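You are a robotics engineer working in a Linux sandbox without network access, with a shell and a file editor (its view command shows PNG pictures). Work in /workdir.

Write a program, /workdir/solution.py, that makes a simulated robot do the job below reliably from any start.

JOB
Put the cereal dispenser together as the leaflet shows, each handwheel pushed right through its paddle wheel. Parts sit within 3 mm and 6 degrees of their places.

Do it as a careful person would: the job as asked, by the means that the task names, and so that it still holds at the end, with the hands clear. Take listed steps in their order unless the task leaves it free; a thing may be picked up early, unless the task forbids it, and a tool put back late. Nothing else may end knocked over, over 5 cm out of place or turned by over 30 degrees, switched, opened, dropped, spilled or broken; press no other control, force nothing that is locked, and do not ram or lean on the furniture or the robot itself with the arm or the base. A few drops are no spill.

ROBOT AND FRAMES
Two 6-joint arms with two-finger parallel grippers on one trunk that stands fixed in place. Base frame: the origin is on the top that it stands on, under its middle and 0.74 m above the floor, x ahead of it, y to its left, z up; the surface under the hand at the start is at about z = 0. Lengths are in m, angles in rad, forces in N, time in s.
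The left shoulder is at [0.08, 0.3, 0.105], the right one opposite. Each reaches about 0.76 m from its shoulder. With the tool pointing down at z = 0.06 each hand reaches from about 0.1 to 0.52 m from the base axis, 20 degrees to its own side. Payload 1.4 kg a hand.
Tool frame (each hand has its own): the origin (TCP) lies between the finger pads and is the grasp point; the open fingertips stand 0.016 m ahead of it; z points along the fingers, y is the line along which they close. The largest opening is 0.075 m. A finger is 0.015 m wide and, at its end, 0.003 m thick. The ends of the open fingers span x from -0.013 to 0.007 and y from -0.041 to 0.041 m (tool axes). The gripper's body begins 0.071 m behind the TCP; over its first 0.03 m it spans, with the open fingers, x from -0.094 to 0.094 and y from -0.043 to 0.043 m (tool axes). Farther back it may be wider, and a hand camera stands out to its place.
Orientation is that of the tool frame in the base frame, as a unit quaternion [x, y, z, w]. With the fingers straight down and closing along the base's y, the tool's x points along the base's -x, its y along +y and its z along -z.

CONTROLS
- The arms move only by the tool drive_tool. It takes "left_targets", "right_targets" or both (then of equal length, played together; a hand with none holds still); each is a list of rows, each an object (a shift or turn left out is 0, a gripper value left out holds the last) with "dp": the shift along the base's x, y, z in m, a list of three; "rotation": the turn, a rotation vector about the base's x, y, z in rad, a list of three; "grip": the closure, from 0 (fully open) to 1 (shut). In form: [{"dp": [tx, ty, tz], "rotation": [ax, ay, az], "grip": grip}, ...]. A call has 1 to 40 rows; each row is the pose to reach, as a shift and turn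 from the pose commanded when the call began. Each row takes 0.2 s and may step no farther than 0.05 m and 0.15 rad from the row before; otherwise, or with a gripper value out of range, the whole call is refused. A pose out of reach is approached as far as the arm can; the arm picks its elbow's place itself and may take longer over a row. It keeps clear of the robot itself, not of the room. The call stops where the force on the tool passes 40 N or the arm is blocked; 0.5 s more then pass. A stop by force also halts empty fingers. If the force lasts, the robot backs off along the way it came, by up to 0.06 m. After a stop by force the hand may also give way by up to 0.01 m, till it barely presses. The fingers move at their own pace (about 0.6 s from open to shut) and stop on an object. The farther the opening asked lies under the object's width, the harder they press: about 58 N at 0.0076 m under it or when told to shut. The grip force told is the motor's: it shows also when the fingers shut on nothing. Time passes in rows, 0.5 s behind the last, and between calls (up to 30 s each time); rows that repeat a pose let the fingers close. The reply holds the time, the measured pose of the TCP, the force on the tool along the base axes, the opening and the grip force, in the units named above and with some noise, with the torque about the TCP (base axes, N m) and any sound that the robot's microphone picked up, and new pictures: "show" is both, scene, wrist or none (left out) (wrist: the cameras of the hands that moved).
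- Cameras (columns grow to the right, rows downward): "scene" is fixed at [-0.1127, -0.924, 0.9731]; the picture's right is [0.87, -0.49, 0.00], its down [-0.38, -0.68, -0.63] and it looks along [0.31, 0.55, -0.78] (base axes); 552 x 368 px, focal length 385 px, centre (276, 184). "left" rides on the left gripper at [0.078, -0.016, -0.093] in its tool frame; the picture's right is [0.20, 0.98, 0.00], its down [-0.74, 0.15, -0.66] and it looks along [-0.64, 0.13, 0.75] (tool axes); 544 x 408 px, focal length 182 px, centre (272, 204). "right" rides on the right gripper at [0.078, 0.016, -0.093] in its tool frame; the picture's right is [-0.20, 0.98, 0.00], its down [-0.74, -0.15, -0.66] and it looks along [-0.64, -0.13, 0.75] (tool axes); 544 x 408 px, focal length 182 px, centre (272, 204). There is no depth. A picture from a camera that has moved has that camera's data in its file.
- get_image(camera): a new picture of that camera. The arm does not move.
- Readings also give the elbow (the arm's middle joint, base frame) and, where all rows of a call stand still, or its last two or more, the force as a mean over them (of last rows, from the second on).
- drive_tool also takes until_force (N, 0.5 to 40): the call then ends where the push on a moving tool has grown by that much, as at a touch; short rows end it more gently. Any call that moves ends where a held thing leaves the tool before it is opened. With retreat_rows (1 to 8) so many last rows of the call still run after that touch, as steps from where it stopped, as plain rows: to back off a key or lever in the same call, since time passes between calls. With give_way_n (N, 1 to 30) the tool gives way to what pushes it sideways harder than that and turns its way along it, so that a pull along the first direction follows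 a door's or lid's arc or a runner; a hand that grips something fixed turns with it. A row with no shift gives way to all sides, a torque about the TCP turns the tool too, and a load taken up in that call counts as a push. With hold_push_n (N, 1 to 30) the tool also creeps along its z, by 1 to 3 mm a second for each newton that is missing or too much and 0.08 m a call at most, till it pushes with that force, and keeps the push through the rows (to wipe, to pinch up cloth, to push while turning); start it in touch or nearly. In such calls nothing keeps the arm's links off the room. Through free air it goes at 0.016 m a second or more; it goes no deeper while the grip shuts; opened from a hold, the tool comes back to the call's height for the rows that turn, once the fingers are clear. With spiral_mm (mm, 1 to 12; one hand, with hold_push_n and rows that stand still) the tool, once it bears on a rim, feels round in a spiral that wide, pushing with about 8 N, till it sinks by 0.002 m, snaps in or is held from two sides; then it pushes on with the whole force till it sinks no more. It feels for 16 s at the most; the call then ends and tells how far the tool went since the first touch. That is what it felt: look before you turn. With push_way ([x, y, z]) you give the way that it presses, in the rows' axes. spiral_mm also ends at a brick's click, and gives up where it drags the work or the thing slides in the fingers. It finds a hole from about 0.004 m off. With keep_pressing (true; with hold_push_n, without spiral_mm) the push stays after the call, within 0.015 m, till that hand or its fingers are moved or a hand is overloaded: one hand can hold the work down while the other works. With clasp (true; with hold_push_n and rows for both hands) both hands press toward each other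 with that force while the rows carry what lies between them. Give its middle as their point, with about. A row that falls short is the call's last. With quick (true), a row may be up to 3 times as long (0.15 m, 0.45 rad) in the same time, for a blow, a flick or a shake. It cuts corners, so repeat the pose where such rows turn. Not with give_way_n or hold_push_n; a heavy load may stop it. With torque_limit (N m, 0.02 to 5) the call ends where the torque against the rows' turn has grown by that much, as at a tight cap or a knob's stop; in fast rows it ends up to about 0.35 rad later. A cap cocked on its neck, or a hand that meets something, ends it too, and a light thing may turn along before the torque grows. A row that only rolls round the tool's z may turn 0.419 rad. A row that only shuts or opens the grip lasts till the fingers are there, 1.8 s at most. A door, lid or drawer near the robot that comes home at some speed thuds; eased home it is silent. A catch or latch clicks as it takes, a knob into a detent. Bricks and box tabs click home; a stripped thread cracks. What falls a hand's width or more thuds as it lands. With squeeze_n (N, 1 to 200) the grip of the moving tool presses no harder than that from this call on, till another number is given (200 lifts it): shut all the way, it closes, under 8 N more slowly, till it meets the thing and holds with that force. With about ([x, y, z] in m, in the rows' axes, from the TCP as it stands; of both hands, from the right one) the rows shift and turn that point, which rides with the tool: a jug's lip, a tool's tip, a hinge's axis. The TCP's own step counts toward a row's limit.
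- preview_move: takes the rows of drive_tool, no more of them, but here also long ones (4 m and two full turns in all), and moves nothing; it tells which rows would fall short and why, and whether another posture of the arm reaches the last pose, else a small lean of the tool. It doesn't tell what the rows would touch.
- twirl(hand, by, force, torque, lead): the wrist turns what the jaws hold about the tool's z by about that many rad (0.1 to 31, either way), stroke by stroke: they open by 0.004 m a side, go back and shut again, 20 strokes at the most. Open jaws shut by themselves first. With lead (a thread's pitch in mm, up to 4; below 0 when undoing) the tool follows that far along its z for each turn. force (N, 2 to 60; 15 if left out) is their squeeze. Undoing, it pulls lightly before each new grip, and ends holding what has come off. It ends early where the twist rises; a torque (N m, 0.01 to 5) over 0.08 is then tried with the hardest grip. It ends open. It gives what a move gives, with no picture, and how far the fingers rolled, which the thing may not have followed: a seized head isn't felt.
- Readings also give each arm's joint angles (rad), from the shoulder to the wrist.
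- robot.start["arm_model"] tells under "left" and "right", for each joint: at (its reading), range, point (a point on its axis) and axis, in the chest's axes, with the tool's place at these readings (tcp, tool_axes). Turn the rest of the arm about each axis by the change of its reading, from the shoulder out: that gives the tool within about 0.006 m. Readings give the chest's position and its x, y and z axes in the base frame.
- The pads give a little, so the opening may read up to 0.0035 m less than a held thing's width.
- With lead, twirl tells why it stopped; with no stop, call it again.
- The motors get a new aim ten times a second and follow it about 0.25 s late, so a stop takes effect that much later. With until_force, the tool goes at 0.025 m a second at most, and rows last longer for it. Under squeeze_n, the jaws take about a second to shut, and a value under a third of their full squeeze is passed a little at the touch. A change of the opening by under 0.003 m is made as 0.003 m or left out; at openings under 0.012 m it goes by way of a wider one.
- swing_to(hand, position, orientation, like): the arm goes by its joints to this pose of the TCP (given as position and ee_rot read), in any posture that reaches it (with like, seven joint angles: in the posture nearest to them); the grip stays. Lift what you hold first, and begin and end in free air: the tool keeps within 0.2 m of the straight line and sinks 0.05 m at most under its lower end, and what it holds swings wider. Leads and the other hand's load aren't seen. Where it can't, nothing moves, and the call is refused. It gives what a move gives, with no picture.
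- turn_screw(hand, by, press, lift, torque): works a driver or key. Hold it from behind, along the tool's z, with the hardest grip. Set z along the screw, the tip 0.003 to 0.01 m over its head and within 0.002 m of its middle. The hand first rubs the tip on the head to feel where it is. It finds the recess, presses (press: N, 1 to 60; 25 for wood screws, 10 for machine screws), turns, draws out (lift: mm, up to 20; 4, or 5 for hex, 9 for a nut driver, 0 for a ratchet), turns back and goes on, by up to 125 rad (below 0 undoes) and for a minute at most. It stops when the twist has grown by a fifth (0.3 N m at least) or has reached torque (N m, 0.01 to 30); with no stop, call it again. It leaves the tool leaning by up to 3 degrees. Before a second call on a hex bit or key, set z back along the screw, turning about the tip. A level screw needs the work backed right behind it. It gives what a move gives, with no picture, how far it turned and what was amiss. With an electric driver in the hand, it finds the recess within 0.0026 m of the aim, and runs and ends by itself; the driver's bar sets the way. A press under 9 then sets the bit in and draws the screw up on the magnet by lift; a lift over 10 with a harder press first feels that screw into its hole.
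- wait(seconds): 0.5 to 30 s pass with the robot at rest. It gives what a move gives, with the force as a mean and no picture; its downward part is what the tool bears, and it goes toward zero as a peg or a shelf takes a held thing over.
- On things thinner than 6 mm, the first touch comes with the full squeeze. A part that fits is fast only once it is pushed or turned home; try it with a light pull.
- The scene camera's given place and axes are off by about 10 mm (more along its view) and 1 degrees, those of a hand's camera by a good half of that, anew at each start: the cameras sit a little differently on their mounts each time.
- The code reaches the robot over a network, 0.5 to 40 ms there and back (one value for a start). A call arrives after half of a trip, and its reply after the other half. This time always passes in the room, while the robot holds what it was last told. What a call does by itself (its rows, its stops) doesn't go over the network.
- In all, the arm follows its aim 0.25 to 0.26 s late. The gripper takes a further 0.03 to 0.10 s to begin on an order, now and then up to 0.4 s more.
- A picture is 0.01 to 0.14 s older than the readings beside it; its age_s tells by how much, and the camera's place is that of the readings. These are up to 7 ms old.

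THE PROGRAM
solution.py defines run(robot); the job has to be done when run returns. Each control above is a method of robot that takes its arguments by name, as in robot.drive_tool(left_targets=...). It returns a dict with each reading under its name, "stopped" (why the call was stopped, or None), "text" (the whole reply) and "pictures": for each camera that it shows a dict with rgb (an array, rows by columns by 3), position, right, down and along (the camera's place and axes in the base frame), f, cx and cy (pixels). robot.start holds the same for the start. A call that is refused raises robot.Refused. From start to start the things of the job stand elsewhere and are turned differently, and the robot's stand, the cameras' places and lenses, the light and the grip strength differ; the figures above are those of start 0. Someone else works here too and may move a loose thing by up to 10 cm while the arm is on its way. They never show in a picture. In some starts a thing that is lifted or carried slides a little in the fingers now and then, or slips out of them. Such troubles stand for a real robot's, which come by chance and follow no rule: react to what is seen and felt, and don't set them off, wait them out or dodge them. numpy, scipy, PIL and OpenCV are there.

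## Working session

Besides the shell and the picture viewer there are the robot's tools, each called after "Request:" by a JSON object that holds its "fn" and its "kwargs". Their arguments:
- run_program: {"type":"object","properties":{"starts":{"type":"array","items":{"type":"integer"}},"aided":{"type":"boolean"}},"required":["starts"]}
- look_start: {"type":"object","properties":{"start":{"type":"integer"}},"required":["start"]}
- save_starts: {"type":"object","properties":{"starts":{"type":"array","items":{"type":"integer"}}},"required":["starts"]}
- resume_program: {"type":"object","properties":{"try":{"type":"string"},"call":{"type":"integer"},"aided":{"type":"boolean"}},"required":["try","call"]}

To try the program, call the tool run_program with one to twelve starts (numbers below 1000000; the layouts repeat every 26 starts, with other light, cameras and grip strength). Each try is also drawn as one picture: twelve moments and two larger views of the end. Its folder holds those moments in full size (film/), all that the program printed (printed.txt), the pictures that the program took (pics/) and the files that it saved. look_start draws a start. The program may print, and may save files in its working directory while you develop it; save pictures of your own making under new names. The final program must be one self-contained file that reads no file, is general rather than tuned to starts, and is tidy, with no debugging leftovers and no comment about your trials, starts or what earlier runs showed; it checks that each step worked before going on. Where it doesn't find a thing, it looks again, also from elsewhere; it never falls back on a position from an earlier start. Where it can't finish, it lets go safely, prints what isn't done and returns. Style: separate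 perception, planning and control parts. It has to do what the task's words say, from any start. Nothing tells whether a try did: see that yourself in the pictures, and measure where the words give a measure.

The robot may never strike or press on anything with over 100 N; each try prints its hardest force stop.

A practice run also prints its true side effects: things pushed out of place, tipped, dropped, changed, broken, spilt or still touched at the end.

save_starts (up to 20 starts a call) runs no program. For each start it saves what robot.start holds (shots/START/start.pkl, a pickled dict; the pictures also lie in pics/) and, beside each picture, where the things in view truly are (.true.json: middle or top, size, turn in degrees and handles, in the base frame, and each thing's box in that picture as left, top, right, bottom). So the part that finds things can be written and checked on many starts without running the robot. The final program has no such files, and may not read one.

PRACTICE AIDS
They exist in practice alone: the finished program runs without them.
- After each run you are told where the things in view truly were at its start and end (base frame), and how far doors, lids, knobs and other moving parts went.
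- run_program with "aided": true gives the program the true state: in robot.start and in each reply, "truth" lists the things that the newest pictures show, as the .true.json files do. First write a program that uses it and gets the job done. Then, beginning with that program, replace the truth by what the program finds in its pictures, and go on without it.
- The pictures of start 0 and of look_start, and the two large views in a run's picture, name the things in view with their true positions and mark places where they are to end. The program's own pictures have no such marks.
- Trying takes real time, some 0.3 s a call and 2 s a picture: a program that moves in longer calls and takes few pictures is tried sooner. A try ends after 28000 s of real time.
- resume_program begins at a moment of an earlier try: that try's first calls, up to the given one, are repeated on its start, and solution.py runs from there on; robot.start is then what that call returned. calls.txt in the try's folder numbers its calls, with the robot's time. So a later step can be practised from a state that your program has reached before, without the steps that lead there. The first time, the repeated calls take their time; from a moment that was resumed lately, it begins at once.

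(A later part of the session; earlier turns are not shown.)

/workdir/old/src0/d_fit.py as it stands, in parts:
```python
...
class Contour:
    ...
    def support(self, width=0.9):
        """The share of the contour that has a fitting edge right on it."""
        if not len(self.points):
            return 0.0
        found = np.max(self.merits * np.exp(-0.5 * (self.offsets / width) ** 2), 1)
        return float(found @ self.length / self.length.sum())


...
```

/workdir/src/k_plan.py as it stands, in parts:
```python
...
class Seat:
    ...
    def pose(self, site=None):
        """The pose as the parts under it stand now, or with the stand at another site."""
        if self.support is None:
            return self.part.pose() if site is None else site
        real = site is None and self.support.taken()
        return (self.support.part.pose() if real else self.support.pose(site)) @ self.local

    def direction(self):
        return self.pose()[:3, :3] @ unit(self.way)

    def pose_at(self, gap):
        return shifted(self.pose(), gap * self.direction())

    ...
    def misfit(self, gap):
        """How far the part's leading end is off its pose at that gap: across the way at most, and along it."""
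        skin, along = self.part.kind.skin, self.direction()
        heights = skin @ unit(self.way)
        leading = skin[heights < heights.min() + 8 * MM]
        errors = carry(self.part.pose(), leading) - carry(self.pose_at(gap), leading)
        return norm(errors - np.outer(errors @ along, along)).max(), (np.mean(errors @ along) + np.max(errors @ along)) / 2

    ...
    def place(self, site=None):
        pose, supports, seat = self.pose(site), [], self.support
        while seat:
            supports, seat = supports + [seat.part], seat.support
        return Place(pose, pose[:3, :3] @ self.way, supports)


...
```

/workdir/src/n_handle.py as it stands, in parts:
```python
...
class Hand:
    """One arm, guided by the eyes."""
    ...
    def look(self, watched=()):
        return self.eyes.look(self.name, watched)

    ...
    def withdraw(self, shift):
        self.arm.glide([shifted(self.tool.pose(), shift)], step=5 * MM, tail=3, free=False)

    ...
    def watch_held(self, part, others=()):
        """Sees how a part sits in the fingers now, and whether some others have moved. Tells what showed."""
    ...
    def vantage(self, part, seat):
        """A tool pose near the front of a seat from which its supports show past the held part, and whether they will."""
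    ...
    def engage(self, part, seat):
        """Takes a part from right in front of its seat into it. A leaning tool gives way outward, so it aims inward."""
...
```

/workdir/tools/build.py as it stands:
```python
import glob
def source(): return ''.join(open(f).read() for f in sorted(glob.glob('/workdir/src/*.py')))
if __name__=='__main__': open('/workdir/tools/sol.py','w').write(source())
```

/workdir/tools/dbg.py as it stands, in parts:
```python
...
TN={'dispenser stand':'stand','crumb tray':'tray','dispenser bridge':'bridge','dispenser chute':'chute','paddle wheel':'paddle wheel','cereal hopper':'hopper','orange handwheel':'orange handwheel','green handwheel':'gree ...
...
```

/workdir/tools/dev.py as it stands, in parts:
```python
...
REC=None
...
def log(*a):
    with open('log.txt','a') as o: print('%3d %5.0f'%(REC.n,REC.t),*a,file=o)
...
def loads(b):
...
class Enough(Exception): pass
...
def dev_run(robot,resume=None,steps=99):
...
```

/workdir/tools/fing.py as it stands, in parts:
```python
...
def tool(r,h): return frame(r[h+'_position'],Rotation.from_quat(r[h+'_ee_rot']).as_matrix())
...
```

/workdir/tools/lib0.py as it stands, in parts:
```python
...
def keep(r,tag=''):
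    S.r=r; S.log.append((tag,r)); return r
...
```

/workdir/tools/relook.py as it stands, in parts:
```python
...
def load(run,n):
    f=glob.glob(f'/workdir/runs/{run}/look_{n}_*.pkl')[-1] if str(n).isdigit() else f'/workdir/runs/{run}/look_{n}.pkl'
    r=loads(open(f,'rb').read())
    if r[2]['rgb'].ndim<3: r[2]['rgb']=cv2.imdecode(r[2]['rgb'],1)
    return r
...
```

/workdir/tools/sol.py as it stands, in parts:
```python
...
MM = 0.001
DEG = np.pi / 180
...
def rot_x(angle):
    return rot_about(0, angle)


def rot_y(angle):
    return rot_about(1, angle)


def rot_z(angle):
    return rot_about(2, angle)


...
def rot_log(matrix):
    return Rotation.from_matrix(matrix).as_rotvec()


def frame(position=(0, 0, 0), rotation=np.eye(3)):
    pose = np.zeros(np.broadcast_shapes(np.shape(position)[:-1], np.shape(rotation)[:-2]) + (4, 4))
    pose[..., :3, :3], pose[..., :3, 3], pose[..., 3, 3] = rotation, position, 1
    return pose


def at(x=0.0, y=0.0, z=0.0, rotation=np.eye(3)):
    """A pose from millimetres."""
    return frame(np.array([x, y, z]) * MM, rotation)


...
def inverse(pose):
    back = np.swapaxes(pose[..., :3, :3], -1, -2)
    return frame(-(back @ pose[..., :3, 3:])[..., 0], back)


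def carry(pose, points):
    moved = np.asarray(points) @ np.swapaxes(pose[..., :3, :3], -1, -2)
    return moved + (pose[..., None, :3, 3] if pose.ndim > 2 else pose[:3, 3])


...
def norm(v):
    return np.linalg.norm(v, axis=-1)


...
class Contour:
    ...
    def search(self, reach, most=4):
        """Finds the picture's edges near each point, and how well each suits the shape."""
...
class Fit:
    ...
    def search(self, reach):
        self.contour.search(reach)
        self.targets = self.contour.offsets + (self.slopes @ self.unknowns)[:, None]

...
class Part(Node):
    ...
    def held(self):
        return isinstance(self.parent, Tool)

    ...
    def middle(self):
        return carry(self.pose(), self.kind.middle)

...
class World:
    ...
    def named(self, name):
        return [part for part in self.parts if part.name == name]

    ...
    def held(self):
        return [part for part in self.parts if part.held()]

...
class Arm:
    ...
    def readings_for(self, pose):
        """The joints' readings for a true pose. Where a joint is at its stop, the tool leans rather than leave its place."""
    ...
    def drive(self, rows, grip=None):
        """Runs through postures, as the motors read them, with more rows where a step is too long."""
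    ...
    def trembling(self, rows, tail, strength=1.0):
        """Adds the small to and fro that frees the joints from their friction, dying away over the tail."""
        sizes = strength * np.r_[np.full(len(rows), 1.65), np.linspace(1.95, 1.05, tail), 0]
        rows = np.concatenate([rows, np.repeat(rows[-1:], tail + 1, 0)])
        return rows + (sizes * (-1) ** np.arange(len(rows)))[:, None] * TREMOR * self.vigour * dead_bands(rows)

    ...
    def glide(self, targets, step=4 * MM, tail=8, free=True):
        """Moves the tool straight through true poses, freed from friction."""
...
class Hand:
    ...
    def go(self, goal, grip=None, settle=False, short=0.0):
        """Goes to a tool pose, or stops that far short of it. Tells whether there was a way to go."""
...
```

```bash
cd /workdir; cat > tools/cap_exp.py <<'E'
"""capture range experiments with x, y and yaw biases"""
exec(open('/workdir/tools/dev.py').read())
LAST={}
def rel(self,part,seat):
    T=REC.T; t=min([t for t in T if TN.get(t['name'])==part.name],key=lambda t:norm(t['centre']-part.middle()))
    sp=seat.support.part; c=[x for x in T if TN.get(x['name'])==sp.name and x is not t and norm(x['centre']-sp.middle())<.04]
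    if c: LAST['s']=c[0]
    s=LAST['s']; want=carry(seat.local,part.kind.middle)-sp.kind.middle
    if sp.name=='stand': want[2]=0.026-0.065
    return (sp.pose()[:3,:3].T@(np.array(t['centre'])-s['centre'])-want)/MM,(t['yaw']-s['yaw']+45)%90-45,t['tilt'],s
NOTE=[]
def make(strats,offs):
  def insert(self,part,seat):
    front,supports=lambda: seat.pose_at(norm(seat.way))@inverse(part.local),seat.place().supports
    v,_=self.vantage(part,seat); self.go(v); self.watch_held(part,supports[-1:]); self.go(front(),settle=True)
    ready=seat.depth+5*MM; es=[]
    for _ in range(3):
        self.arm.glide([seat.pose_at(ready)@inverse(part.local)]); self.watch_held(part)
        e,yaw,_,s0=rel(self,part,seat); now=inverse(seat.pose())@part.pose()
        es.append(np.r_[e[:2]-carry(now,part.kind.middle)[:2]/MM,yaw-rot_log(now[:3,:3])[2]/DEG])
    bias=np.mean(es,0); print('natural bias',bias); keep=seat.local; score={}
    for o in offs:
        out='%s:'%(o,)
        for name in strats:
            d=np.array(o)-bias; seat.local=keep@at(d[0],d[1],0,rot_z(d[2]*DEG)); seat.attempts=0; n=REC.n
            try:
                self.arm.glide([seat.pose_at(ready)@inverse(part.local)])
                ok=globals()['strat_'+name](self,part,seat)
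            except Trouble as t: ok=str(t)[:30]
            self.look([part]); seat.local=keep; e,yaw,tilt,s=rel(self,part,seat); good=e[2]<1.6
            score[name]=score.get(name,0)+good
            out+='  %s%s %s'%(name,'+' if good else '-',REC.n-n)+('' if good else '(%d %d %d y%d)'%(*e.round(),yaw))+('' if ok==good else ' says %s'%ok)+(' sup t%d'%s['tilt'] if s['tilt']>2 else '')+(' '+NOTE.pop() if NOTE else '')
            self.withdraw((ready-seat.misfit(0.0)[1])*seat.direction())
        print(out)
    print(score,'of',len(offs)); raise Enough()
  Hand.insert=insert
def strat_N(self,part,seat): return self.engage(part,seat)
def nest2(self,part,seat,half,sides,rise,inward,push,dip):
    half=np.array(half); sides=np.array(sides); corner=at(*sides*half); depth=seat.depth/MM
    def target(outward,height,rise):
        slopes=sides*rise/(2*half)
        return seat.pose()@corner@at(*sides*outward,height,rot_x(-slopes[1])@rot_y(slopes[0]))@inverse(corner)@inverse(part.local)
    inward=np.array(inward)
    self.arm.glide([target(-inward,depth+4,rise)],tail=3)
    self.arm.glide([target(-inward,depth-dip,rise),target(push,depth-dip,rise)],step=1.5*MM,tail=2,free=False)
    self.arm.glide([target(push,0,0),target(0,-2.5,0)],step=1.5*MM,tail=4,free=False)
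    self.watch_held(part)
    return seat.misfit(0.0)[1]<seat.slack
def sides_of(self,part,seat):
    hand=inverse(seat.pose())@self.tool.pose()
    return np.where(hand[:2,3]>0,1,-1),np.where(hand[:2,2]>0,1,-1)
def strat_K(self,part,seat): return nest2(self,part,seat,(25.5,25.5),(SX,1),5,(4.5,3.5),4.5,4.5)
def strat_L(self,part,seat): return nest2(self,part,seat,(25.5,25.5),(SX,-1),5,(4.5,3.5),4.5,4.5)
def wiggle(self,part,seat,gap,inner,outer,yaw):
    count=int(3.5*(inner+outer)/(1.3*MM))+2; a=np.linspace(0,7,count); r=np.linspace(inner,outer,count)
    poses=seat.pose_at(gap)@frame(np.c_[r*np.cos(a),r*np.sin(a),0*a],rot_z(yaw*np.sin(2*np.pi*np.arange(count)/7)))@inverse(part.local)
    self.arm.drive(self.arm.trembling(np.array([self.arm.readings_for(p) for p in [*poses,seat.pose_at(gap)@inverse(part.local)]]),2))
def strat_Y(self,part,seat):
    self.arm.glide([seat.pose_at(3*MM)@inverse(part.local)],step=2*MM,tail=3,free=False)
    for inner,outer in ((1,2.5),(2.5,4),(4,5.5)):
        wiggle(self,part,seat,2.5*MM,inner*MM,outer*MM,3.5*DEG)
        if seat.misfit(0.0)[1]<3.5*MM: break
    self.arm.glide([seat.pose_at(-2.5*MM)@inverse(part.local)],step=2*MM,tail=5,free=False)
    self.watch_held(part)
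    return seat.misfit(0.0)[1]<seat.slack
OFFS=[(0,0,0),(0,0,3),(3,0,0),(-3,0,-2),(0,3,2),(0,-3,0),(0,-3,3),(2.5,2.5,-3),(-2.5,-2.5,-2),(-2.5,2.5,1),(2.5,-2.5,-1),(0,-4.5,1)]
E
python3 tools/build.py; cat > solution.py <<'E'
exec(open('/workdir/tools/cap_exp.py').read())
SX=1
def run(robot):
    make('NKLY',OFFS); dev_run(robot,('047_start271',438))
E
```

```text
(no output)
```

Request:
{"fn": "resume_program", "kwargs": {"try": "047_start271", "call": 438, "aided": true}}

```text
start 271: the program ran to its end; ended at 1859 s after 397 calls; force stops 0; side effects: cd hopper1 is still touched; picture: runs/048_start271/film.png
truly, at the start (base frame, m): dispenser stand middle [0.212, -0.204, 0.065], turned -95.0 degrees; crumb tray middle [0.162, -0.656, 0.01], turned -2.0 degrees; dispenser bridge middle [0.286, 0.292, 0.006], turned -21.0 degrees; dispenser chute middle [0.166, -0.004, 0.033], turned -111.0 degrees; paddle wheel middle [0.279, 0.014, 0.019], turned -100.0 degrees; orange handwheel middle [0.217, 0.162, 0.017], turned -90.0 degrees; cereal hopper middle [0.414, -0.05, 0.065], turned -89.0 degrees; orange hopper lid middle [0.381, 0.12, 0.016], turned -116.0 degrees; dispenser chute middle [0.123, -0.422, 0.033], turned -109.0 degrees; paddle wheel middle [0.219, -0.49, 0.019], turned -93.0 degrees; green handwheel middle [0.217, -0.562, 0.017], turned -90.0 degrees; cereal hopper middle [0.437, -0.297, 0.065], turned -84.0 degrees; green hopper lid middle [0.342, -0.445, 0.016], turned -57.0 degrees; dispenser leaflet middle [0.588, 0.128, 0.133], turned -89.0 degrees
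truly, at the end (base frame, m): dispenser stand middle [0.284, -0.193, 0.065], turned -87.0 degrees; crumb tray middle [0.284, -0.192, 0.026], turned 92.0 degrees; dispenser bridge middle [0.284, -0.193, 0.116], turned -87.0 degrees; dispenser chute middle [0.282, -0.133, 0.139], turned 92.0 degrees; paddle wheel middle [0.282, -0.133, 0.157], turned -88.0 degrees; orange handwheel middle [0.27, -0.133, 0.157], turned 97.0 degrees; cereal hopper middle [0.282, -0.133, 0.231], turned -88.0 degrees; orange hopper lid middle [0.381, 0.12, 0.016], turned -116.0 degrees; dispenser chute middle [0.286, -0.254, 0.139], turned -87.0 degrees; paddle wheel middle [0.285, -0.254, 0.157], turned -87.0 degrees; green handwheel middle [0.274, -0.254, 0.157], turned -87.0 degrees; cereal hopper middle [0.286, -0.253, 0.24], turned -87.0 degrees; green hopper lid middle [0.342, -0.445, 0.016], turned -57.0 degrees
natural bias [ 0.31 -3.03  1.95]
(0, 0, 0):  N+ 6  K- 6(0 -1 4 y1)  L- 6(-3 1 7 y1)  Y+ 8
(0, 0, 3):  N- 7(-1 0 6 y2)  K+ 6  L- 6(-2 -1 6 y3)  Y- 8(-1 2 6 y3)
(3, 0, 0):  N- 7(3 0 6 y0)  K- 6(1 0 4 y1)  L- 6(2 -2 7 y1)  Y- 8(2 2 6 y0)
(-3, 0, -2):  N- 12(-2 -1 2 y-2) sup t3  K+ 6  L- 6(-7 -1 7 y-1)  Y+ 7
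(0, 3, 2):  N- 7(0 2 6 y2)  K- 6(2 8 13 y3)  L- 6(-1 0 3 y1)  Y- 8(1 2 6 y2)
(0, -3, 0):  N- 7(0 -3 6 y0)  K- 6(-1 -1 2 y0) says True  L- 6(-2 -4 7 y1)  Y+ 8
(0, -3, 3):  N- 7(1 -2 7 y3)  K- 6(1 0 6 y4)  L- 6(-2 -3 7 y5)  Y- 8(0 0 3 y2)
(2.5, 2.5, -3):  N- 7(2 1 6 y-4)  K- 6(0 2 2 y-1) sup t4  L- 6(1 -1 3 y-1) says True  Y- 8(0 2 2 y-1) sup t4
(-2.5, -2.5, -2):  N- 7(-2 -2 6 y-1)  K- 6(-4 2 7 y-1)  L- 6(-4 -3 7 y-1)  Y- 8(-2 -1 4 y-1)
(-2.5, 2.5, 1):  N- 7(-1 2 6 y1)  K- 6(-3 1 6 y1)  L- 6(-5 1 7 y2)  Y- 8(-2 3 6 y0)
(2.5, -2.5, -1):  N- 7(3 -4 6 y-1)  K+ 6  L- 6(-1 -4 7 y-1)  Y- 8(0 0 4 y0)
(0, -4.5, 1):  N- 7(-1 -4 7 y2)  K- 6(0 1 6 y2)  L- 6(-3 -4 7 y3)  Y+ 8
{'N': np.int64(1), 'K': np.int64(3), 'L': np.int64(0), 'Y': np.int64(4)} of 12
```

```bash
cd /workdir; cat > tools/hstat.py <<'E'
import glob,re,sys
rows=[]
for d in sorted(sum([glob.glob('/workdir/runs/%s*'%r) for r in sys.argv[2:]],[])):
    try: L=open(d+'/log.txt').read().split('\n')
    except: continue
    cur=None;k=0
    for l in L:
        if 'MOVE' in l:
            if cur: rows.append(cur)
            cur=None
            if sys.argv[1] in l and 'seat' in l:
                q=[float(x) for x in re.findall(r'\[([^\]]*)\]',l)[-1].split()]
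                cur=dict(run=d.split('/')[-1].replace('start',''),n=int(l.split()[0]),hand=re.search('left|right',l)[0][0],lean=180-q[1]-q[2]-q[3],q=q,circ=0,sees=0,res='')
        elif cur:
            if 'circle' in l: cur['circ']+=1
            if 'look' in l and 'scene' not in l and cur['circ']==0 and not cur['res']: cur['last']=l.split('look')[1][6:].strip()
            if 'TROUBLE' in l: cur['res']=l.split('TROUBLE')[1][:32]
            if 'DONE' in l: cur['res']='ok'
    if cur: rows.append(cur)
import collections
by=collections.defaultdict(list)
for r in rows:
    if r['res']=='ok' or 'go in' in r['res'] or 'in line' in r['res'] or 'sit' in r['res']: by[(r['hand'],round(r['lean']/10)*10)].append('%d%s'%(r['circ'],'' if r['res']=='ok' else '!'))
for k in sorted(by): print(k,' '.join(by[k]))
E
echo hopper; python3 tools/hstat.py hopper 03 04[0-7]; echo lid;  python3 tools/hstat.py lid 03 04[0-7]; for p in chute paddle bridge; do echo $p; python3 tools/hstat.py $p 04[0-7]; done
```

```text
hopper
('l', 50) 0 9! 9! 1
('r', 40) 2 0 1 3 0 9 0 3 1 0 0 1 2 3 6 3 3 3 6 9 9! 2 3 2 3 4 5 3 3 3 6 8 3 3 2 2 12! 12 12! 5 6
('r', 50) 0 2 1! 0 0 0 4 1 3 3 3 2 2 12! 12! 15! 0 12! 15
lid
('l', 50) 0 0 15!
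('r', 40) 0 0 0 0 0 0 1
('r', 50) 0 0 0 0 0 0 0 0 0 0 0 0 0 0! 0 0 0! 0! 0 0 0 0 0 0 0 0 0 0 3 1 0 0 0 3 0 6 0 0 3 0 0 3 0 0 0 3 0
chute
('l', 30) 0 0
('l', 40) 3
('r', 10) 0
('r', 20) 0 0 0 0 0 0 3 0 0 0 0 0 0 0 0 0 0 0 0 0 0 1 0 0 0
('r', 50) 0
paddle
('r', 20) 0 0 0 0 0 0 2 2 1 2 0 0 1 1 1 1
('r', 30) 1 2 0 2 0 1 1 0 0 0 0 0 0
('r', 40) 0
bridge
('l', 30) 0 3 3
('r', 0) 0 0 0 0 0 0 0 1 0
('r', 10) 0 6 0
```

```bash
cd /workdir; cat > tools/hbias.py <<'E'
"""hbias.py name support runs.. : true minus believed offset of a held part against its support, while aligning"""
exec(open('/workdir/tools/dev.py').read())
import re
name,sup=sys.argv[1:3]; allb=[]
for d in sorted(sum([glob.glob('/workdir/runs/%s*'%r) for r in sys.argv[3:]],[])):
    try: L=open(d+'/log.txt').read().split('\n')
    except: continue
    cur=None; groups=[]; looked=None
    for l in L:
        w=l.split()
        if 'MOVE' in l:
            cur=None
            if name in l and 'seat' in l:
                q=[float(x) for x in re.findall(r'\[([^\]]*)\]',l)[-1].split()]; cur=dict(n=int(w[0]),q=q,hand=re.search('left|right',l)[0],b=[]); groups.append(cur)
        elif cur and 'look '+cur['hand'] in l: looked=int(w[0]); cur['lk']=l.split('look')[1][6:].strip()
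        elif cur and 'misfit@' in l and int(w[0])==looked and int(w[2][7:])>8 and len(cur['b'])<4:
            e=np.array([float(x) for x in l[l.index('[')+1:l.index(']')].split()])
            try: W,cam,pic,wat,T=loads(open(d+'/look_%d_%s.pkl'%(looked,cur['hand']),'rb').read())
            except Exception as x: continue
            p=W.held()[0]; S=W.named('stand')[0].pose()
            c=[t for t in T or [] if TN.get(t['name'])==p.name]
            if not c: continue
            t=min(c,key=lambda t:norm(np.array(t['centre'])-p.middle())); u=[x for x in T if x['name'].endswith(sup) and x is not t and x['centre'][2]>.05 and norm((np.array(x['centre'])-t['centre'])[:2])<.03]
            if not u: continue
            v=S[:3,:3].T@(np.array(t['centre'])-u[0]['centre'])/MM; h=p.kind.middle[2]/MM
            mid=e[:2]+h*DEG*np.array([e[4],-e[3]]); want={'hopper':92,'lid':74}[name]+int(w[2][7:])
            cur['b'].append(np.r_[v[:2]-mid,v[2]-want-e[2],(t['yaw']-u[0]['yaw']+45)%90-45-e[5]]); cur['side']=(inverse(S)@p.parent.pose())[0,3]-(inverse(S)@p.pose())[0,3]; cur['seen']=cur['lk']
    for g in groups:
        if g['b']:
            b=np.mean(g['b'],0); allb.append(b); print(d.split('/')[-1].replace('start',''),g['n'],g['hand'][0],'lean %d side %+d'%(180-sum(g['q'][1:4]),g['side']*1000),b.round(1),re.sub(r'0\.\d+/','',re.sub(r'!\S+ \S+','',g['seen']))[:60])
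print(np.mean(allb,0),np.std(allb,0))
E
python3 tools/hbias.py hopper chute 04[0-7]
```

```text
042_13 326 r lean 40 side +46 [ 0.2 -3.9  0.7  0. ]  ho 436 
042_13 361 r lean 40 side -45 [ 0.2 -1.8 -0.  -0.2]  ho 449
042_24 304 r lean 45 side +44 [ 0.  -2.4  0.6  1.8] ho 226 
042_24 339 r lean 50 side +46 [ 1.4 -2.  -1.1  0.1] ho 224
042_25 303 r lean 41 side +47 [ 1.9 -4.3  1.5  0.2]  ho 475 
042_25 335 r lean 40 side -45 [ 0.4 -1.6  0.3 -0. ]   ho 424
042_3 326 r lean 42 side +44 [-1.6 -2.2  0.3  2. ]  ho 197 
042_3 379 r lean 44 side +45 [-0.7 -1.4 -0.1  1.2]  ho 197 
042_3 399 r lean 52 side +45 [-0.5 -2.8  0.4  2. ]  ho 211
042_6 330 r lean 46 side +45 [-0.7 -1.8  0.1  1.8]  ho 216
042_6 365 r lean 40 side +44 [-1.1 -1.7 -0.2  2.1] ho 470 
044_1 424 l lean 50 side -7 [-2.4  0.4  0.4 -1.7]  ho 309
044_1 469 l lean 50 side -8 [-2.6 -0.   1.2 -1.1]  ho 307
044_1 506 l lean 51 side -8 [-3.  -0.9  0.9 -0.8]  ho 308
044_1 523 r lean 40 side +44 [-0.7 -1.3  0.1  2.1] ho 522 
047_262 431 r lean 39 side +46 [ 0.5 -4.3  2.9  0. ]   ho 282
047_262 464 r lean 50 side +45 [-0.2 -1.7 -0.6  0.7] ho 278
047_269 346 r lean 41 side -45 [-0.8 -2.3  0.2  1.2] ho 537
047_269 378 r lean 40 side +46 [ 1.6 -2.9  0.  -0.1] ho 141
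047_270 363 r lean 40 side +44 [-1.2 -2.6  1.4  1.4]  ho 451 
047_270 399 r lean 41 side -45 [ 0.3 -1.3  0.6 -0.2]   ho 473
047_271 392 r lean 45 side +46 [-0.2 -2.3 -0.2 -0.5] ho 263
047_271 438 r lean 51 side +45 [ 0.7 -3.1 -0.1  2.9] ho 220
047_271 494 r lean 51 side +44 [ 1.  -2.3 -0.4  3. ] ho 219
047_271 533 r lean 51 side +44 [-0.3 -3.7 -0.3  2. ] ho 218
047_271 589 r lean 47 side -45 [ 0.5 -1.2  1.8  0.4] ho 394 
047_272 319 r lean 37 side +44 [-1.1 -2.4  1.3  1.9]  ho 509
047_272 354 r lean 40 side +45 [-0.1 -1.5  0.3  2.7]  ho 437
047_276 425 r lean 47 side +45 [-0.2 -0.9 -1.7  1.6] ho 394
047_276 490 r lean 48 side +45 [ 0.1 -2.1  0.7  0.6] ho 397
047_276 545 r lean 36 side +45 [ 0.2 -1.7 -0.   2.7] ho 472
047_280 380 r lean 40 side +44 [-1.9 -1.7  0.4 -0.3]  ho 447
047_280 413 r lean 40 side +47 [ 1.2 -0.7  0.8  0.2]  ho 429
047_281 353 r lean 38 side +44 [-1.8 -2.6  1.   0.9]  ho 460
047_281 387 r lean 39 side +46 [ 1.1 -2.8  0.3 -0.5]  ho 459
047_281 443 r lean 40 side +46 [ 1.2 -2.2  0.3 -1. ]  ho 459
047_283 409 r lean 36 side +45 [-1.4 -1.9  0.9  1.2]   ho 450
047_283 466 r lean 37 side +44 [-1.6 -1.5  1.4  1.3]   ho 449
047_283 487 r lean 40 side +46 [ 1.  -4.3  0.3 -0.8]  ho 465 
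[-0.27 -2.09  0.42  0.79] [1.18 1.06 0.8  1.22]
```

```bash
cd /workdir; cat src/e_fit.py | sed -n 95,300p; RAW=1 COLS=1 python3 tools/relook.py 047_start269 363 2.6 0,0,544,300
```

```text
    def hides(self, points, slack=0.7 * MM):
        hidden, distance = np.zeros(len(points), bool), norm(points)
        near = (points @ self.middle / distance) ** 2 > self.middle @ self.middle - self.radius ** 2
        if near.any() and self.weights.size:
            a, b, c = (points[near] * (1 - slack / distance[near, None])).astype(np.float32) @ self.weights
            hidden[near] = np.any((np.minimum(np.minimum(a, b), c) >= 0) & (a + b + c > 1), axis=1)
        return hidden


class Contour:
    """Points along the edges of a shape that the camera should see, with the edges found near them."""

    SPACING = 3.0

    def __init__(self, view, shape, pose, screens, most=260):
        self.view, self.shape = view, shape
        a, b = carry(pose, shape.edges[:, 0]), carry(pose, shape.edges[:, 1])
        left, right = (shape.edges[:, k] @ pose[:3, :3].T for k in (2, 3))
        facing = np.stack([np.sum(n * (a + b), 1) for n in (left, right)])
        outline = facing.prod(0) < 0
        wanted = (outline | ((facing.min(0) < 0) & ~shape.outline_only)) & (np.maximum(a[:, 2], b[:, 2]) > 0.02)
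        ends = [np.clip(view.pixels(p), -150, view.size + 150) for p in (a, b)]
        length = norm(ends[0] - ends[1]) * wanted
        spacing = max(self.SPACING, length.sum() / (2.5 * most))
        steps = np.where(length > 0.25 * spacing, np.maximum(np.round(length / spacing), 1), 0).astype(int)
        edge = np.repeat(np.arange(len(a)), steps)
        share = (np.arange(len(edge)) - np.repeat(np.cumsum(steps) - steps, steps) + 0.5) / steps[edge]
        points = a[edge] + share[:, None] * (b - a)[edge]
        own = Screen(shape, pose, own=True)
        unhidden = ~own.hides(points)
        keep = unhidden & view.shows(points)
        plane = np.cross(a, b)
        plane *= np.where(np.sum(plane * (left + right), 1) < 0, -1, 1)[:, None]
        normals = unit(plane[edge, :2])
        both = left + right
        crest = unit(np.where(outline[:, None], plane, both))
        bevels = shape.bevels[:len(a)]
        rounding = bevels[:, None] * (crest - both / np.maximum(1 + np.sum(left * right, 1), 0.3)[:, None])
        step_out = np.c_[normals, np.zeros(len(edge))] * points[:, 2:] / view.f
        for screen in screens:
            keep[keep] = ~(screen.hides(points[keep]) | screen.hides((points + 2 * step_out)[keep], 3 * MM))
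        self.share_seen = keep.sum() / max(unhidden.sum(), 1)
        self.edge, self.points, self.normals = edge[keep], (points + rounding[edge])[keep], normals[keep]
        self.outline, self.directions = outline[self.edge], unit(shape.edges[self.edge, 1] - shape.edges[self.edge, 0])
        self.outer = self.outline & ~own.hides((points + 1.5 * step_out)[keep] * 50)
        vague = (bevels * ~outline)[self.edge] * view.f / self.points[:, 2]
        self.length = np.minimum(length / np.maximum(steps, 1) / self.SPACING, 1.5)[self.edge] / (1 + (vague / 2) ** 2)
        self.pixels = view.pixels(self.points)

    def slopes(self, normals=None):
        """How far each point moves across its edge, in pixels, for a twist in the camera's axes."""
        normals, depth = self.normals if normals is None else normals, self.points[:, 2:]
        along = np.c_[normals, -np.sum(normals * self.points[:, :2], 1) / depth[:, 0]] * self.view.f / depth
        return np.c_[along, np.cross(self.points, along)]

    def likeness(self, shifts):
        """A rough measure of how well the contour suits the picture at each of these shifts."""
        rows = slice(None, None, max(1, len(self.points) // 80))
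        field, (nx, ny) = self.view.field(self.shape.colour), self.normals[rows].T
        spots = np.round(self.pixels[rows]).astype(int) + self.view.MARGIN
        index = (spots @ [1, field.shape[1]])[:, None] + shifts @ [1, field.shape[1]]
        wanted = np.c_[nx * nx - ny * ny, 2 * nx * ny, self.normals[rows] * self.outer[rows, None]]
        total = (field.reshape(-1, 4)[index] @ wanted[:, :, None].astype(np.float32))[..., 0].mean(0)
        return total * self.length.sum()

    def search(self, reach, most=4):
        """Finds the picture's edges near each point, and how well each suits the shape."""
        view, count = self.view, len(self.points)
        offsets = np.arange(-reach - 1.5, reach + 1.6, 0.5)
        grid = self.pixels[:, None] + offsets[:, None] * self.normals[:, None]
        tangent = self.normals[:, None, ::-1] * [1, -1]
        profile = sum(view.sample(view.image, grid + k * tangent) for k in (-1, 0, 1)) / 3
        order = np.arange(count)
        together = (self.edge[:, None] == self.edge) & (np.abs(order[:, None] - order) <= (4 if self.shape.clear else 1))
        pooled = together.sum(1)
        profile = ((together / pooled[:, None]).astype(np.float32) @ profile.reshape(count, -1)).reshape(profile.shape)
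        change, third = profile[:, 2:] - profile[:, :-2], np.full(3, 1 / 3, np.float32)
        strength = np.sqrt(np.maximum(2 * change ** 2 @ third - (change @ third) ** 2, 0))
        floor = (0.9 + 0.006 * profile[:, 2:-2] @ third) * (0.4 + 1.3 / np.sqrt(pooled))[:, None]
        mid, before, after = strength[:, 1:-1], strength[:, :-2], strength[:, 2:]
        ratio = mid / floor
        merit = np.where((mid > before) & (mid >= after), ramp(ratio, 0.6, 1.2) * ratio / (ratio + 1.5), 0)
        place = offsets[2:-2] + 0.25 * (before - after) / np.minimum(before - 2 * mid + after, -1e-6)
        spots, out = grid[:, 2:-2], 1.6 * self.normals[:, None]
        merit *= view.sample(view.free, spots + out) * view.sample(view.free, spots - out)
        colours = np.array(self.shape.edge_colours)[self.edge]
        for colour in set(colours) & set(view.colours):
            rows = colours == colour
            inner, outer = (view.sample(view.colours[colour], (spots + k * out)[rows]) for k in (-1, 1))
            border = self.outer if colour == self.shape.colour else self.outline
            suits = np.where(border[rows, None], inner * (1 - 0.7 * outer), 0.6 * np.maximum(inner, outer))
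            least = {"steel": 0.35, "black": 0.3, "haze": 0.7}.get(colour, 0.1)
            merit[rows] *= least + (1 - least) * suits
        best = np.argsort(-merit, 1)[:, :most]
        self.offsets, self.merits = np.take_along_axis(place, best, 1), np.take_along_axis(merit, best, 1)

    def found(self):
        """For each point, the merit of the edge that lies right on it."""
        return np.max(self.merits * np.exp(-0.5 * (self.offsets / 0.9) ** 2), 1)


def shift_grid(reach, most=12):
    steps = np.unique(np.round(np.linspace(-reach, reach, 2 * int(min(reach / 1.5, most)) + 1))).astype(int)
    return np.stack(np.meshgrid(steps, steps), -1).reshape(-1, 2)


class Fit:
    """Brings a shape's edges onto the picture's.

    The shape is expected at a pose in the camera's axes, and off it by a twist with the covariance
    doubt. That twist is root @ unknowns, the unknowns being standard normal beforehand.
    """

    def __init__(self, view, shape, expected, doubt, screens, aligned=False):
        self.view, self.shape, self.expected, self.screens = view, shape, expected, screens
        self.root = np.linalg.cholesky(doubt)
        self.unknowns, self.information, self.scatter = np.zeros(6), np.eye(6), np.eye(6)
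        self.support = self.size = self.evidence = 0.0
        self.proofs, self.unproven = np.zeros(3), np.zeros(3, bool)
        if self.trace():
            self.slide(aligned)
        if self.trace() and self.blur() > 1.2:
            self.explore()
        for reach, widths in ((4, (1.5, 1.0)), (3, (0.8, 0.6, 0.6))):
            if self.trace():
                self.search(reach)
                self.unknowns = self.climb(self.unknowns[None], widths)[0][0]
        if self.trace():
            self.judge()

    def judge(self):
        """Rates the result. One of the shape's axes is unproven if the edges that run across it are not found."""
        self.contour.search(2, 2)
        found, lengths = self.contour.found(), self.contour.length
        self.size = lengths.sum()
        self.support = found @ lengths / self.size
        self.evidence = self.size * (self.support - 0.15) - 0.5 * self.unknowns @ self.unknowns
        across = (1 - self.contour.directions ** 2) * lengths[:, None]
        self.proofs = (found - 0.15) @ across
        self.unproven = (across.sum(0) >= 10) & (found @ across < 0.4 * self.support * across.sum(0))

    def likelihood(self):
        """What the picture alone tells of the twist, as an information matrix and vector."""
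        back = np.linalg.inv(self.root)
        return back.T @ (self.information - np.eye(6)) @ back, back.T @ self.information @ self.unknowns

    def trace(self):
        self.pose = nudged(self.expected, self.root @ self.unknowns)
        self.contour = Contour(self.view, self.shape, self.pose, self.screens)
        self.twists = adjoint(self.pose) @ self.root
        self.slopes = self.contour.slopes() @ self.twists
        return len(self.slopes) > 5

    def blur(self):
        """How far, in pixels, the edges may still be from where they are traced."""
        return np.percentile(norm(self.slopes @ self.scatter), 80)

    def search(self, reach):
        self.contour.search(reach)
        self.targets = self.contour.offsets + (self.slopes @ self.unknowns)[:, None]

    def slide(self, aligned):
        """Where the whole contour may lie far off, first finds the shift that suits it."""
        count = len(self.slopes)
        drift = np.array([self.contour.slopes(np.tile(n, (count, 1))).mean(0) for n in np.eye(2)]) @ self.twists
        covariance = drift @ drift.T + 4 * np.eye(2)
        reach = min(3 * np.sqrt(np.linalg.eigvalsh(covariance)[-1]), self.view.MARGIN - 1)
        if reach > 13:
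            shifts, weights = shift_grid(3 if aligned else reach, 22), np.linalg.inv(covariance)
            best = shifts[np.argmax(self.contour.likeness(shifts) - 0.5 * np.sum(shifts @ weights * shifts, 1))]
            self.unknowns = drift.T @ weights @ best
            self.scatter = np.linalg.cholesky(np.eye(6) - drift.T @ weights @ drift)

    def weigh(self, tries, width, rows=slice(None)):
        misses = self.targets[rows] - (tries @ self.slopes[rows].T)[..., None]
        return self.contour.merits[rows] * np.exp(-0.5 * (misses / width) ** 2)

    def climb(self, tries, widths):
        for width in widths:
            weights = self.weigh(tries, width)
            weight = weights.max(2) * self.contour.length / max(width, 1.0) ** 2
            targets = self.targets[np.arange(len(self.targets)), weights.argmax(2)]
            weighted = self.slopes.T * weight[:, None]
            information = weighted @ self.slopes + np.eye(6)
            tries = np.linalg.solve(information, weighted @ targets[..., None])[..., 0]
        self.information = information[0]
        return tries, self.weigh(tries, widths[-1]).max(2) @ self.contour.length - 0.5 * np.sum(tries ** 2, 1)

    def explore(self, draws=500, kept=12):
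        blur = self.blur()
        self.search(int(np.clip(2.8 * blur, 4, 30)))
        tries = self.unknowns + np.random.default_rng(0).normal(size=(draws, 6)) @ self.scatter.T
        tries[0] = self.unknowns
        width, rows = float(np.clip(blur / 2.5, 1.2, 4)), slice(None, None, max(1, len(self.slopes) // 70))
        scores = self.weigh(tries, width, rows).max(2) @ self.contour.length[rows]
        scores[0] = np.inf
        tries, scores = self.climb(tries[np.argsort(-scores)[:kept]], np.geomspace(width, 0.8, 6))
        self.unknowns = tries[np.argmax(scores)]
363 ch 0.46/36 ch 0.51/92 grha 0.65/14 !pawh 0.28/79 ho 0.59/537
```

View /workdir/view/a.png

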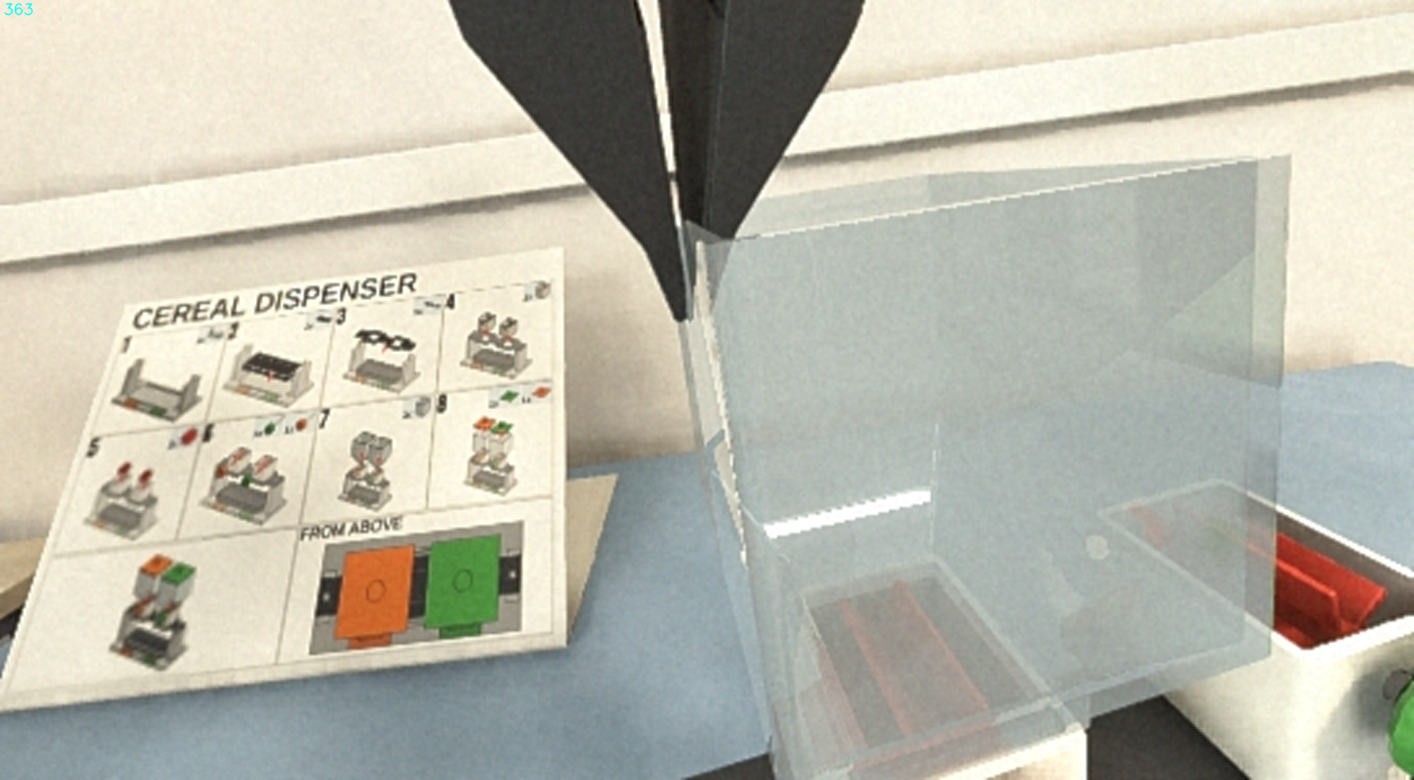

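```bash
cd /workdir; sed -n 1,94p src/e_fit.py; python3 - <<'E'
import json,glob
for t in json.load(open('/workdir/shots/0/pics/000_scene.true.json'))['things']:
    if 'hopper' in t['name'] or 'chute' in t['name']: print({k:v for k,v in t.items() if k!='box'})
E
```

```text
# ======================================================================================
# Perception: pictures and the fitting of shapes to their edges
# ======================================================================================

class View:
    """A picture with its lens, how well each pixel matches each of the parts' colours, and its edges."""

    MARGIN = 64

    def __init__(self, picture):
        self.rgb = np.asarray(picture["rgb"], np.float32)
        self.f, self.centre = picture["f"], np.array([picture["cx"], picture["cy"]]) - 0.5
        self.size = np.array(self.rgb.shape[1::-1])
        axes = np.c_[picture["right"], picture["down"], picture["along"]]
        self.told_pose = frame(picture["position"], Rotation.from_matrix(axes).as_matrix())
        self.image = cv2.GaussianBlur(self.rgb, (0, 0), 0.6)
        self.logs = np.log(cv2.GaussianBlur(self.rgb, (0, 0), 0.9) + 8)
        self.colours = self.match_colours()
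        self.cover_with(np.full(self.rgb.shape[:2], 9.0, np.float32))

    def cover_with(self, depths):
        """Takes the depth of the robot in each pixel; its own gripper is at zero."""
        self.cover, self.free = depths, (depths > 0).astype(np.float32)
        self.fields = {}

    def match_colours(self):
        r, g, b = cv2.split(self.logs)
        blue, light = b - r, (r + g + b) / 3
        top = ((blue > 0.15) & (blue < 0.65) & (g > r) & (g < b + 0.03) & (light > 4.2))[::3, ::3]
        top_blue, top_light = (float(np.median(m[::3, ::3][top])) for m in (blue, light)) if top.sum() > 300 else (0.35, 4.9)
        vivid = ramp(r - np.minimum(g, b), 0.45, 0.75)
        yellowish = ramp((g - b) / np.maximum(r - b, 0.1), 0.2, 0.4)
        neutral = ramp(blue / top_blue, 0.75, 0.45) * ramp(np.maximum(r, g) - b, 0.4, 0.25)
        grey = ramp(np.maximum(np.maximum(r, g), b) - np.minimum(np.minimum(r, g), b), 0.5, 0.35)
        return {"red": vivid * (1 - yellowish),
                "orange": np.maximum(ramp(r - b, 0.7, 1.0), ramp(r - g, 0.24, 0.36) * ramp(r - b, 0.4, 0.55)) * yellowish,
                "green": ramp(g - np.maximum(r, b), 0.15, 0.35),
                "black": ramp(light - top_light, -0.45, -0.75) * grey,
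                "finger": ramp(light - top_light, 0.0, -0.5) * grey,
                "white": neutral * ramp(light - top_light, -0.75, -0.35),
                "steel": neutral,
                "haze": ramp(blue / top_blue, 0.95, 0.7) * ramp(light - top_light, -0.6, -0.3) * grey}

    def field(self, colour):
        """A padded, blurred map of edge directions (as doubled angles) and of the slope of a colour."""
        if "edges" not in self.fields:
            dx, dy = (cv2.Sobel(self.logs, cv2.CV_32F, *d, scale=0.125) for d in ((1, 0), (0, 1)))
            xx, xy, yy = (cv2.transform(m, np.ones((1, 3))) for m in (dx * dx, dx * dy, dy * dy))
            self.fields["edges"] = [m / (xx + yy + 2.5e-4) * self.free for m in (xx - yy, 2 * xy)]
        if colour not in self.fields:
            slopes = [cv2.Sobel(self.colours[colour], cv2.CV_32F, *d, scale=-0.6) * self.free for d in ((1, 0), (0, 1))]
            stack = cv2.GaussianBlur(cv2.merge(self.fields["edges"] + slopes), (0, 0), 1.4)
            self.fields[colour] = cv2.copyMakeBorder(stack, *[self.MARGIN] * 4, cv2.BORDER_CONSTANT)
        return self.fields[colour]

    def pixels(self, points):
        return self.f * points[..., :2] / np.maximum(points[..., 2:], 1e-3) + self.centre

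    def rays(self, pixels):
        slopes = (np.asarray(pixels, float) - self.centre) / self.f
        return np.concatenate([slopes, np.ones_like(slopes[..., :1])], -1)

    @staticmethod
    def sample(image, pixels):
        grid = pixels.astype(np.float32).reshape(len(pixels), -1, 2)
        values = cv2.remap(image, grid, None, cv2.INTER_LINEAR, borderMode=cv2.BORDER_REPLICATE)
        return values if pixels.ndim == 3 else values[:, 0]

    def shows(self, points):
        pixels = self.pixels(points)
        inside = (points[:, 2] > 0.02) & np.all((pixels > 2) & (pixels < self.size - 3), axis=1)
        columns, rows = np.round(pixels[inside]).astype(int).T
        inside[inside] = points[inside, 2] < self.cover[rows, columns]
        return inside

    def paint(self, image, triangles, value):
        """Fills triangles that are given in the camera's axes."""
        for corners in self.pixels(triangles[triangles[..., 2].min(1) > 0.01]):
            cv2.fillConvexPoly(image, np.round(corners).astype(np.int32), value)


class Screen:
    """Tells which points, in the camera's axes, lie behind a shape. A clear one veils other things from within, too."""

    def __init__(self, shape, pose, own=False):
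        corners = carry(pose, shape.triangles)
        crossed = np.cross(corners[:, [1, 2, 0]], corners[:, [2, 0, 1]])
        volume = np.einsum("ij,ij->i", crossed[:, 0], corners[:, 0])
        facing = (np.abs(volume) if shape.clear and not own else -volume) > 1e-12
        self.weights = (crossed[facing] / volume[facing, None, None]).transpose(1, 2, 0).astype(np.float32)
        self.middle = corners.reshape(-1, 3).mean(0)
        self.radius = norm(corners.reshape(-1, 3) - self.middle).max()
{'name': 'dispenser chute', 'centre': [0.095, -0.132, 0.033], 'size': [0.058, 0.058, 0.066], 'yaw': -93.0, 'tilt': 0, 'foot_top_z': [0.0, 0.066]}
{'name': 'cereal hopper', 'centre': [0.371, -0.089, 0.065], 'size': [0.095, 0.095, 0.13], 'yaw': -103.0, 'tilt': 0, 'foot_top_z': [0.0, 0.13]}
{'name': 'orange hopper lid', 'centre': [0.34, 0.041, 0.016], 'size': [0.097, 0.097, 0.032], 'yaw': -88.0, 'tilt': 0, 'foot_top_z': [0.0, 0.032]}
{'name': 'dispenser chute', 'centre': [0.136, -0.48, 0.033], 'size': [0.058, 0.058, 0.066], 'yaw': -67.0, 'tilt': 0, 'foot_top_z': [0.0, 0.066]}
{'name': 'cereal hopper', 'centre': [0.436, -0.412, 0.065], 'size': [0.095, 0.095, 0.13], 'yaw': -97.0, 'tilt': 0, 'foot_top_z': [0.0, 0.13]}
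{'name': 'green hopper lid', 'centre': [0.396, -0.609, 0.016], 'size': [0.097, 0.097, 0.032], 'yaw': -84.0, 'tilt': 0, 'foot_top_z': [0.0, 0.032]}
```

```bash
cd /workdir && ls && wc -l src/* && wc -c src/* && cat tools/build.py tools/devsol.py
```

```text
old
pics
runs
shots
solution.py
src
start0
tools
view
   128 src/a_math.py
    99 src/b_shape.py
   103 src/c_arm.py
   211 src/d_parts.py
   293 src/e_fit.py
   223 src/f_world.py
   291 src/g_sight.py
   180 src/j_room.py
   459 src/k_plan.py
   166 src/m_control.py
   269 src/n_handle.py
   181 src/p_job.py
  2603 total
  3414 src/a_math.py
  5056 src/b_shape.py
  5274 src/c_arm.py
 10911 src/d_parts.py
 16790 src/e_fit.py
  9567 src/f_world.py
 17102 src/g_sight.py
 10315 src/j_room.py
 27081 src/k_plan.py
  8541 src/m_control.py
 13909 src/n_handle.py
  8002 src/p_job.py
135962 total
import glob
def source(): return ''.join(open(f).read() for f in sorted(glob.glob('/workdir/src/*.py')))
if __name__=='__main__': open('/workdir/tools/sol.py','w').write(source())
exec(open('/workdir/tools/dev.py').read())
def run(robot): dev_run(robot)
```

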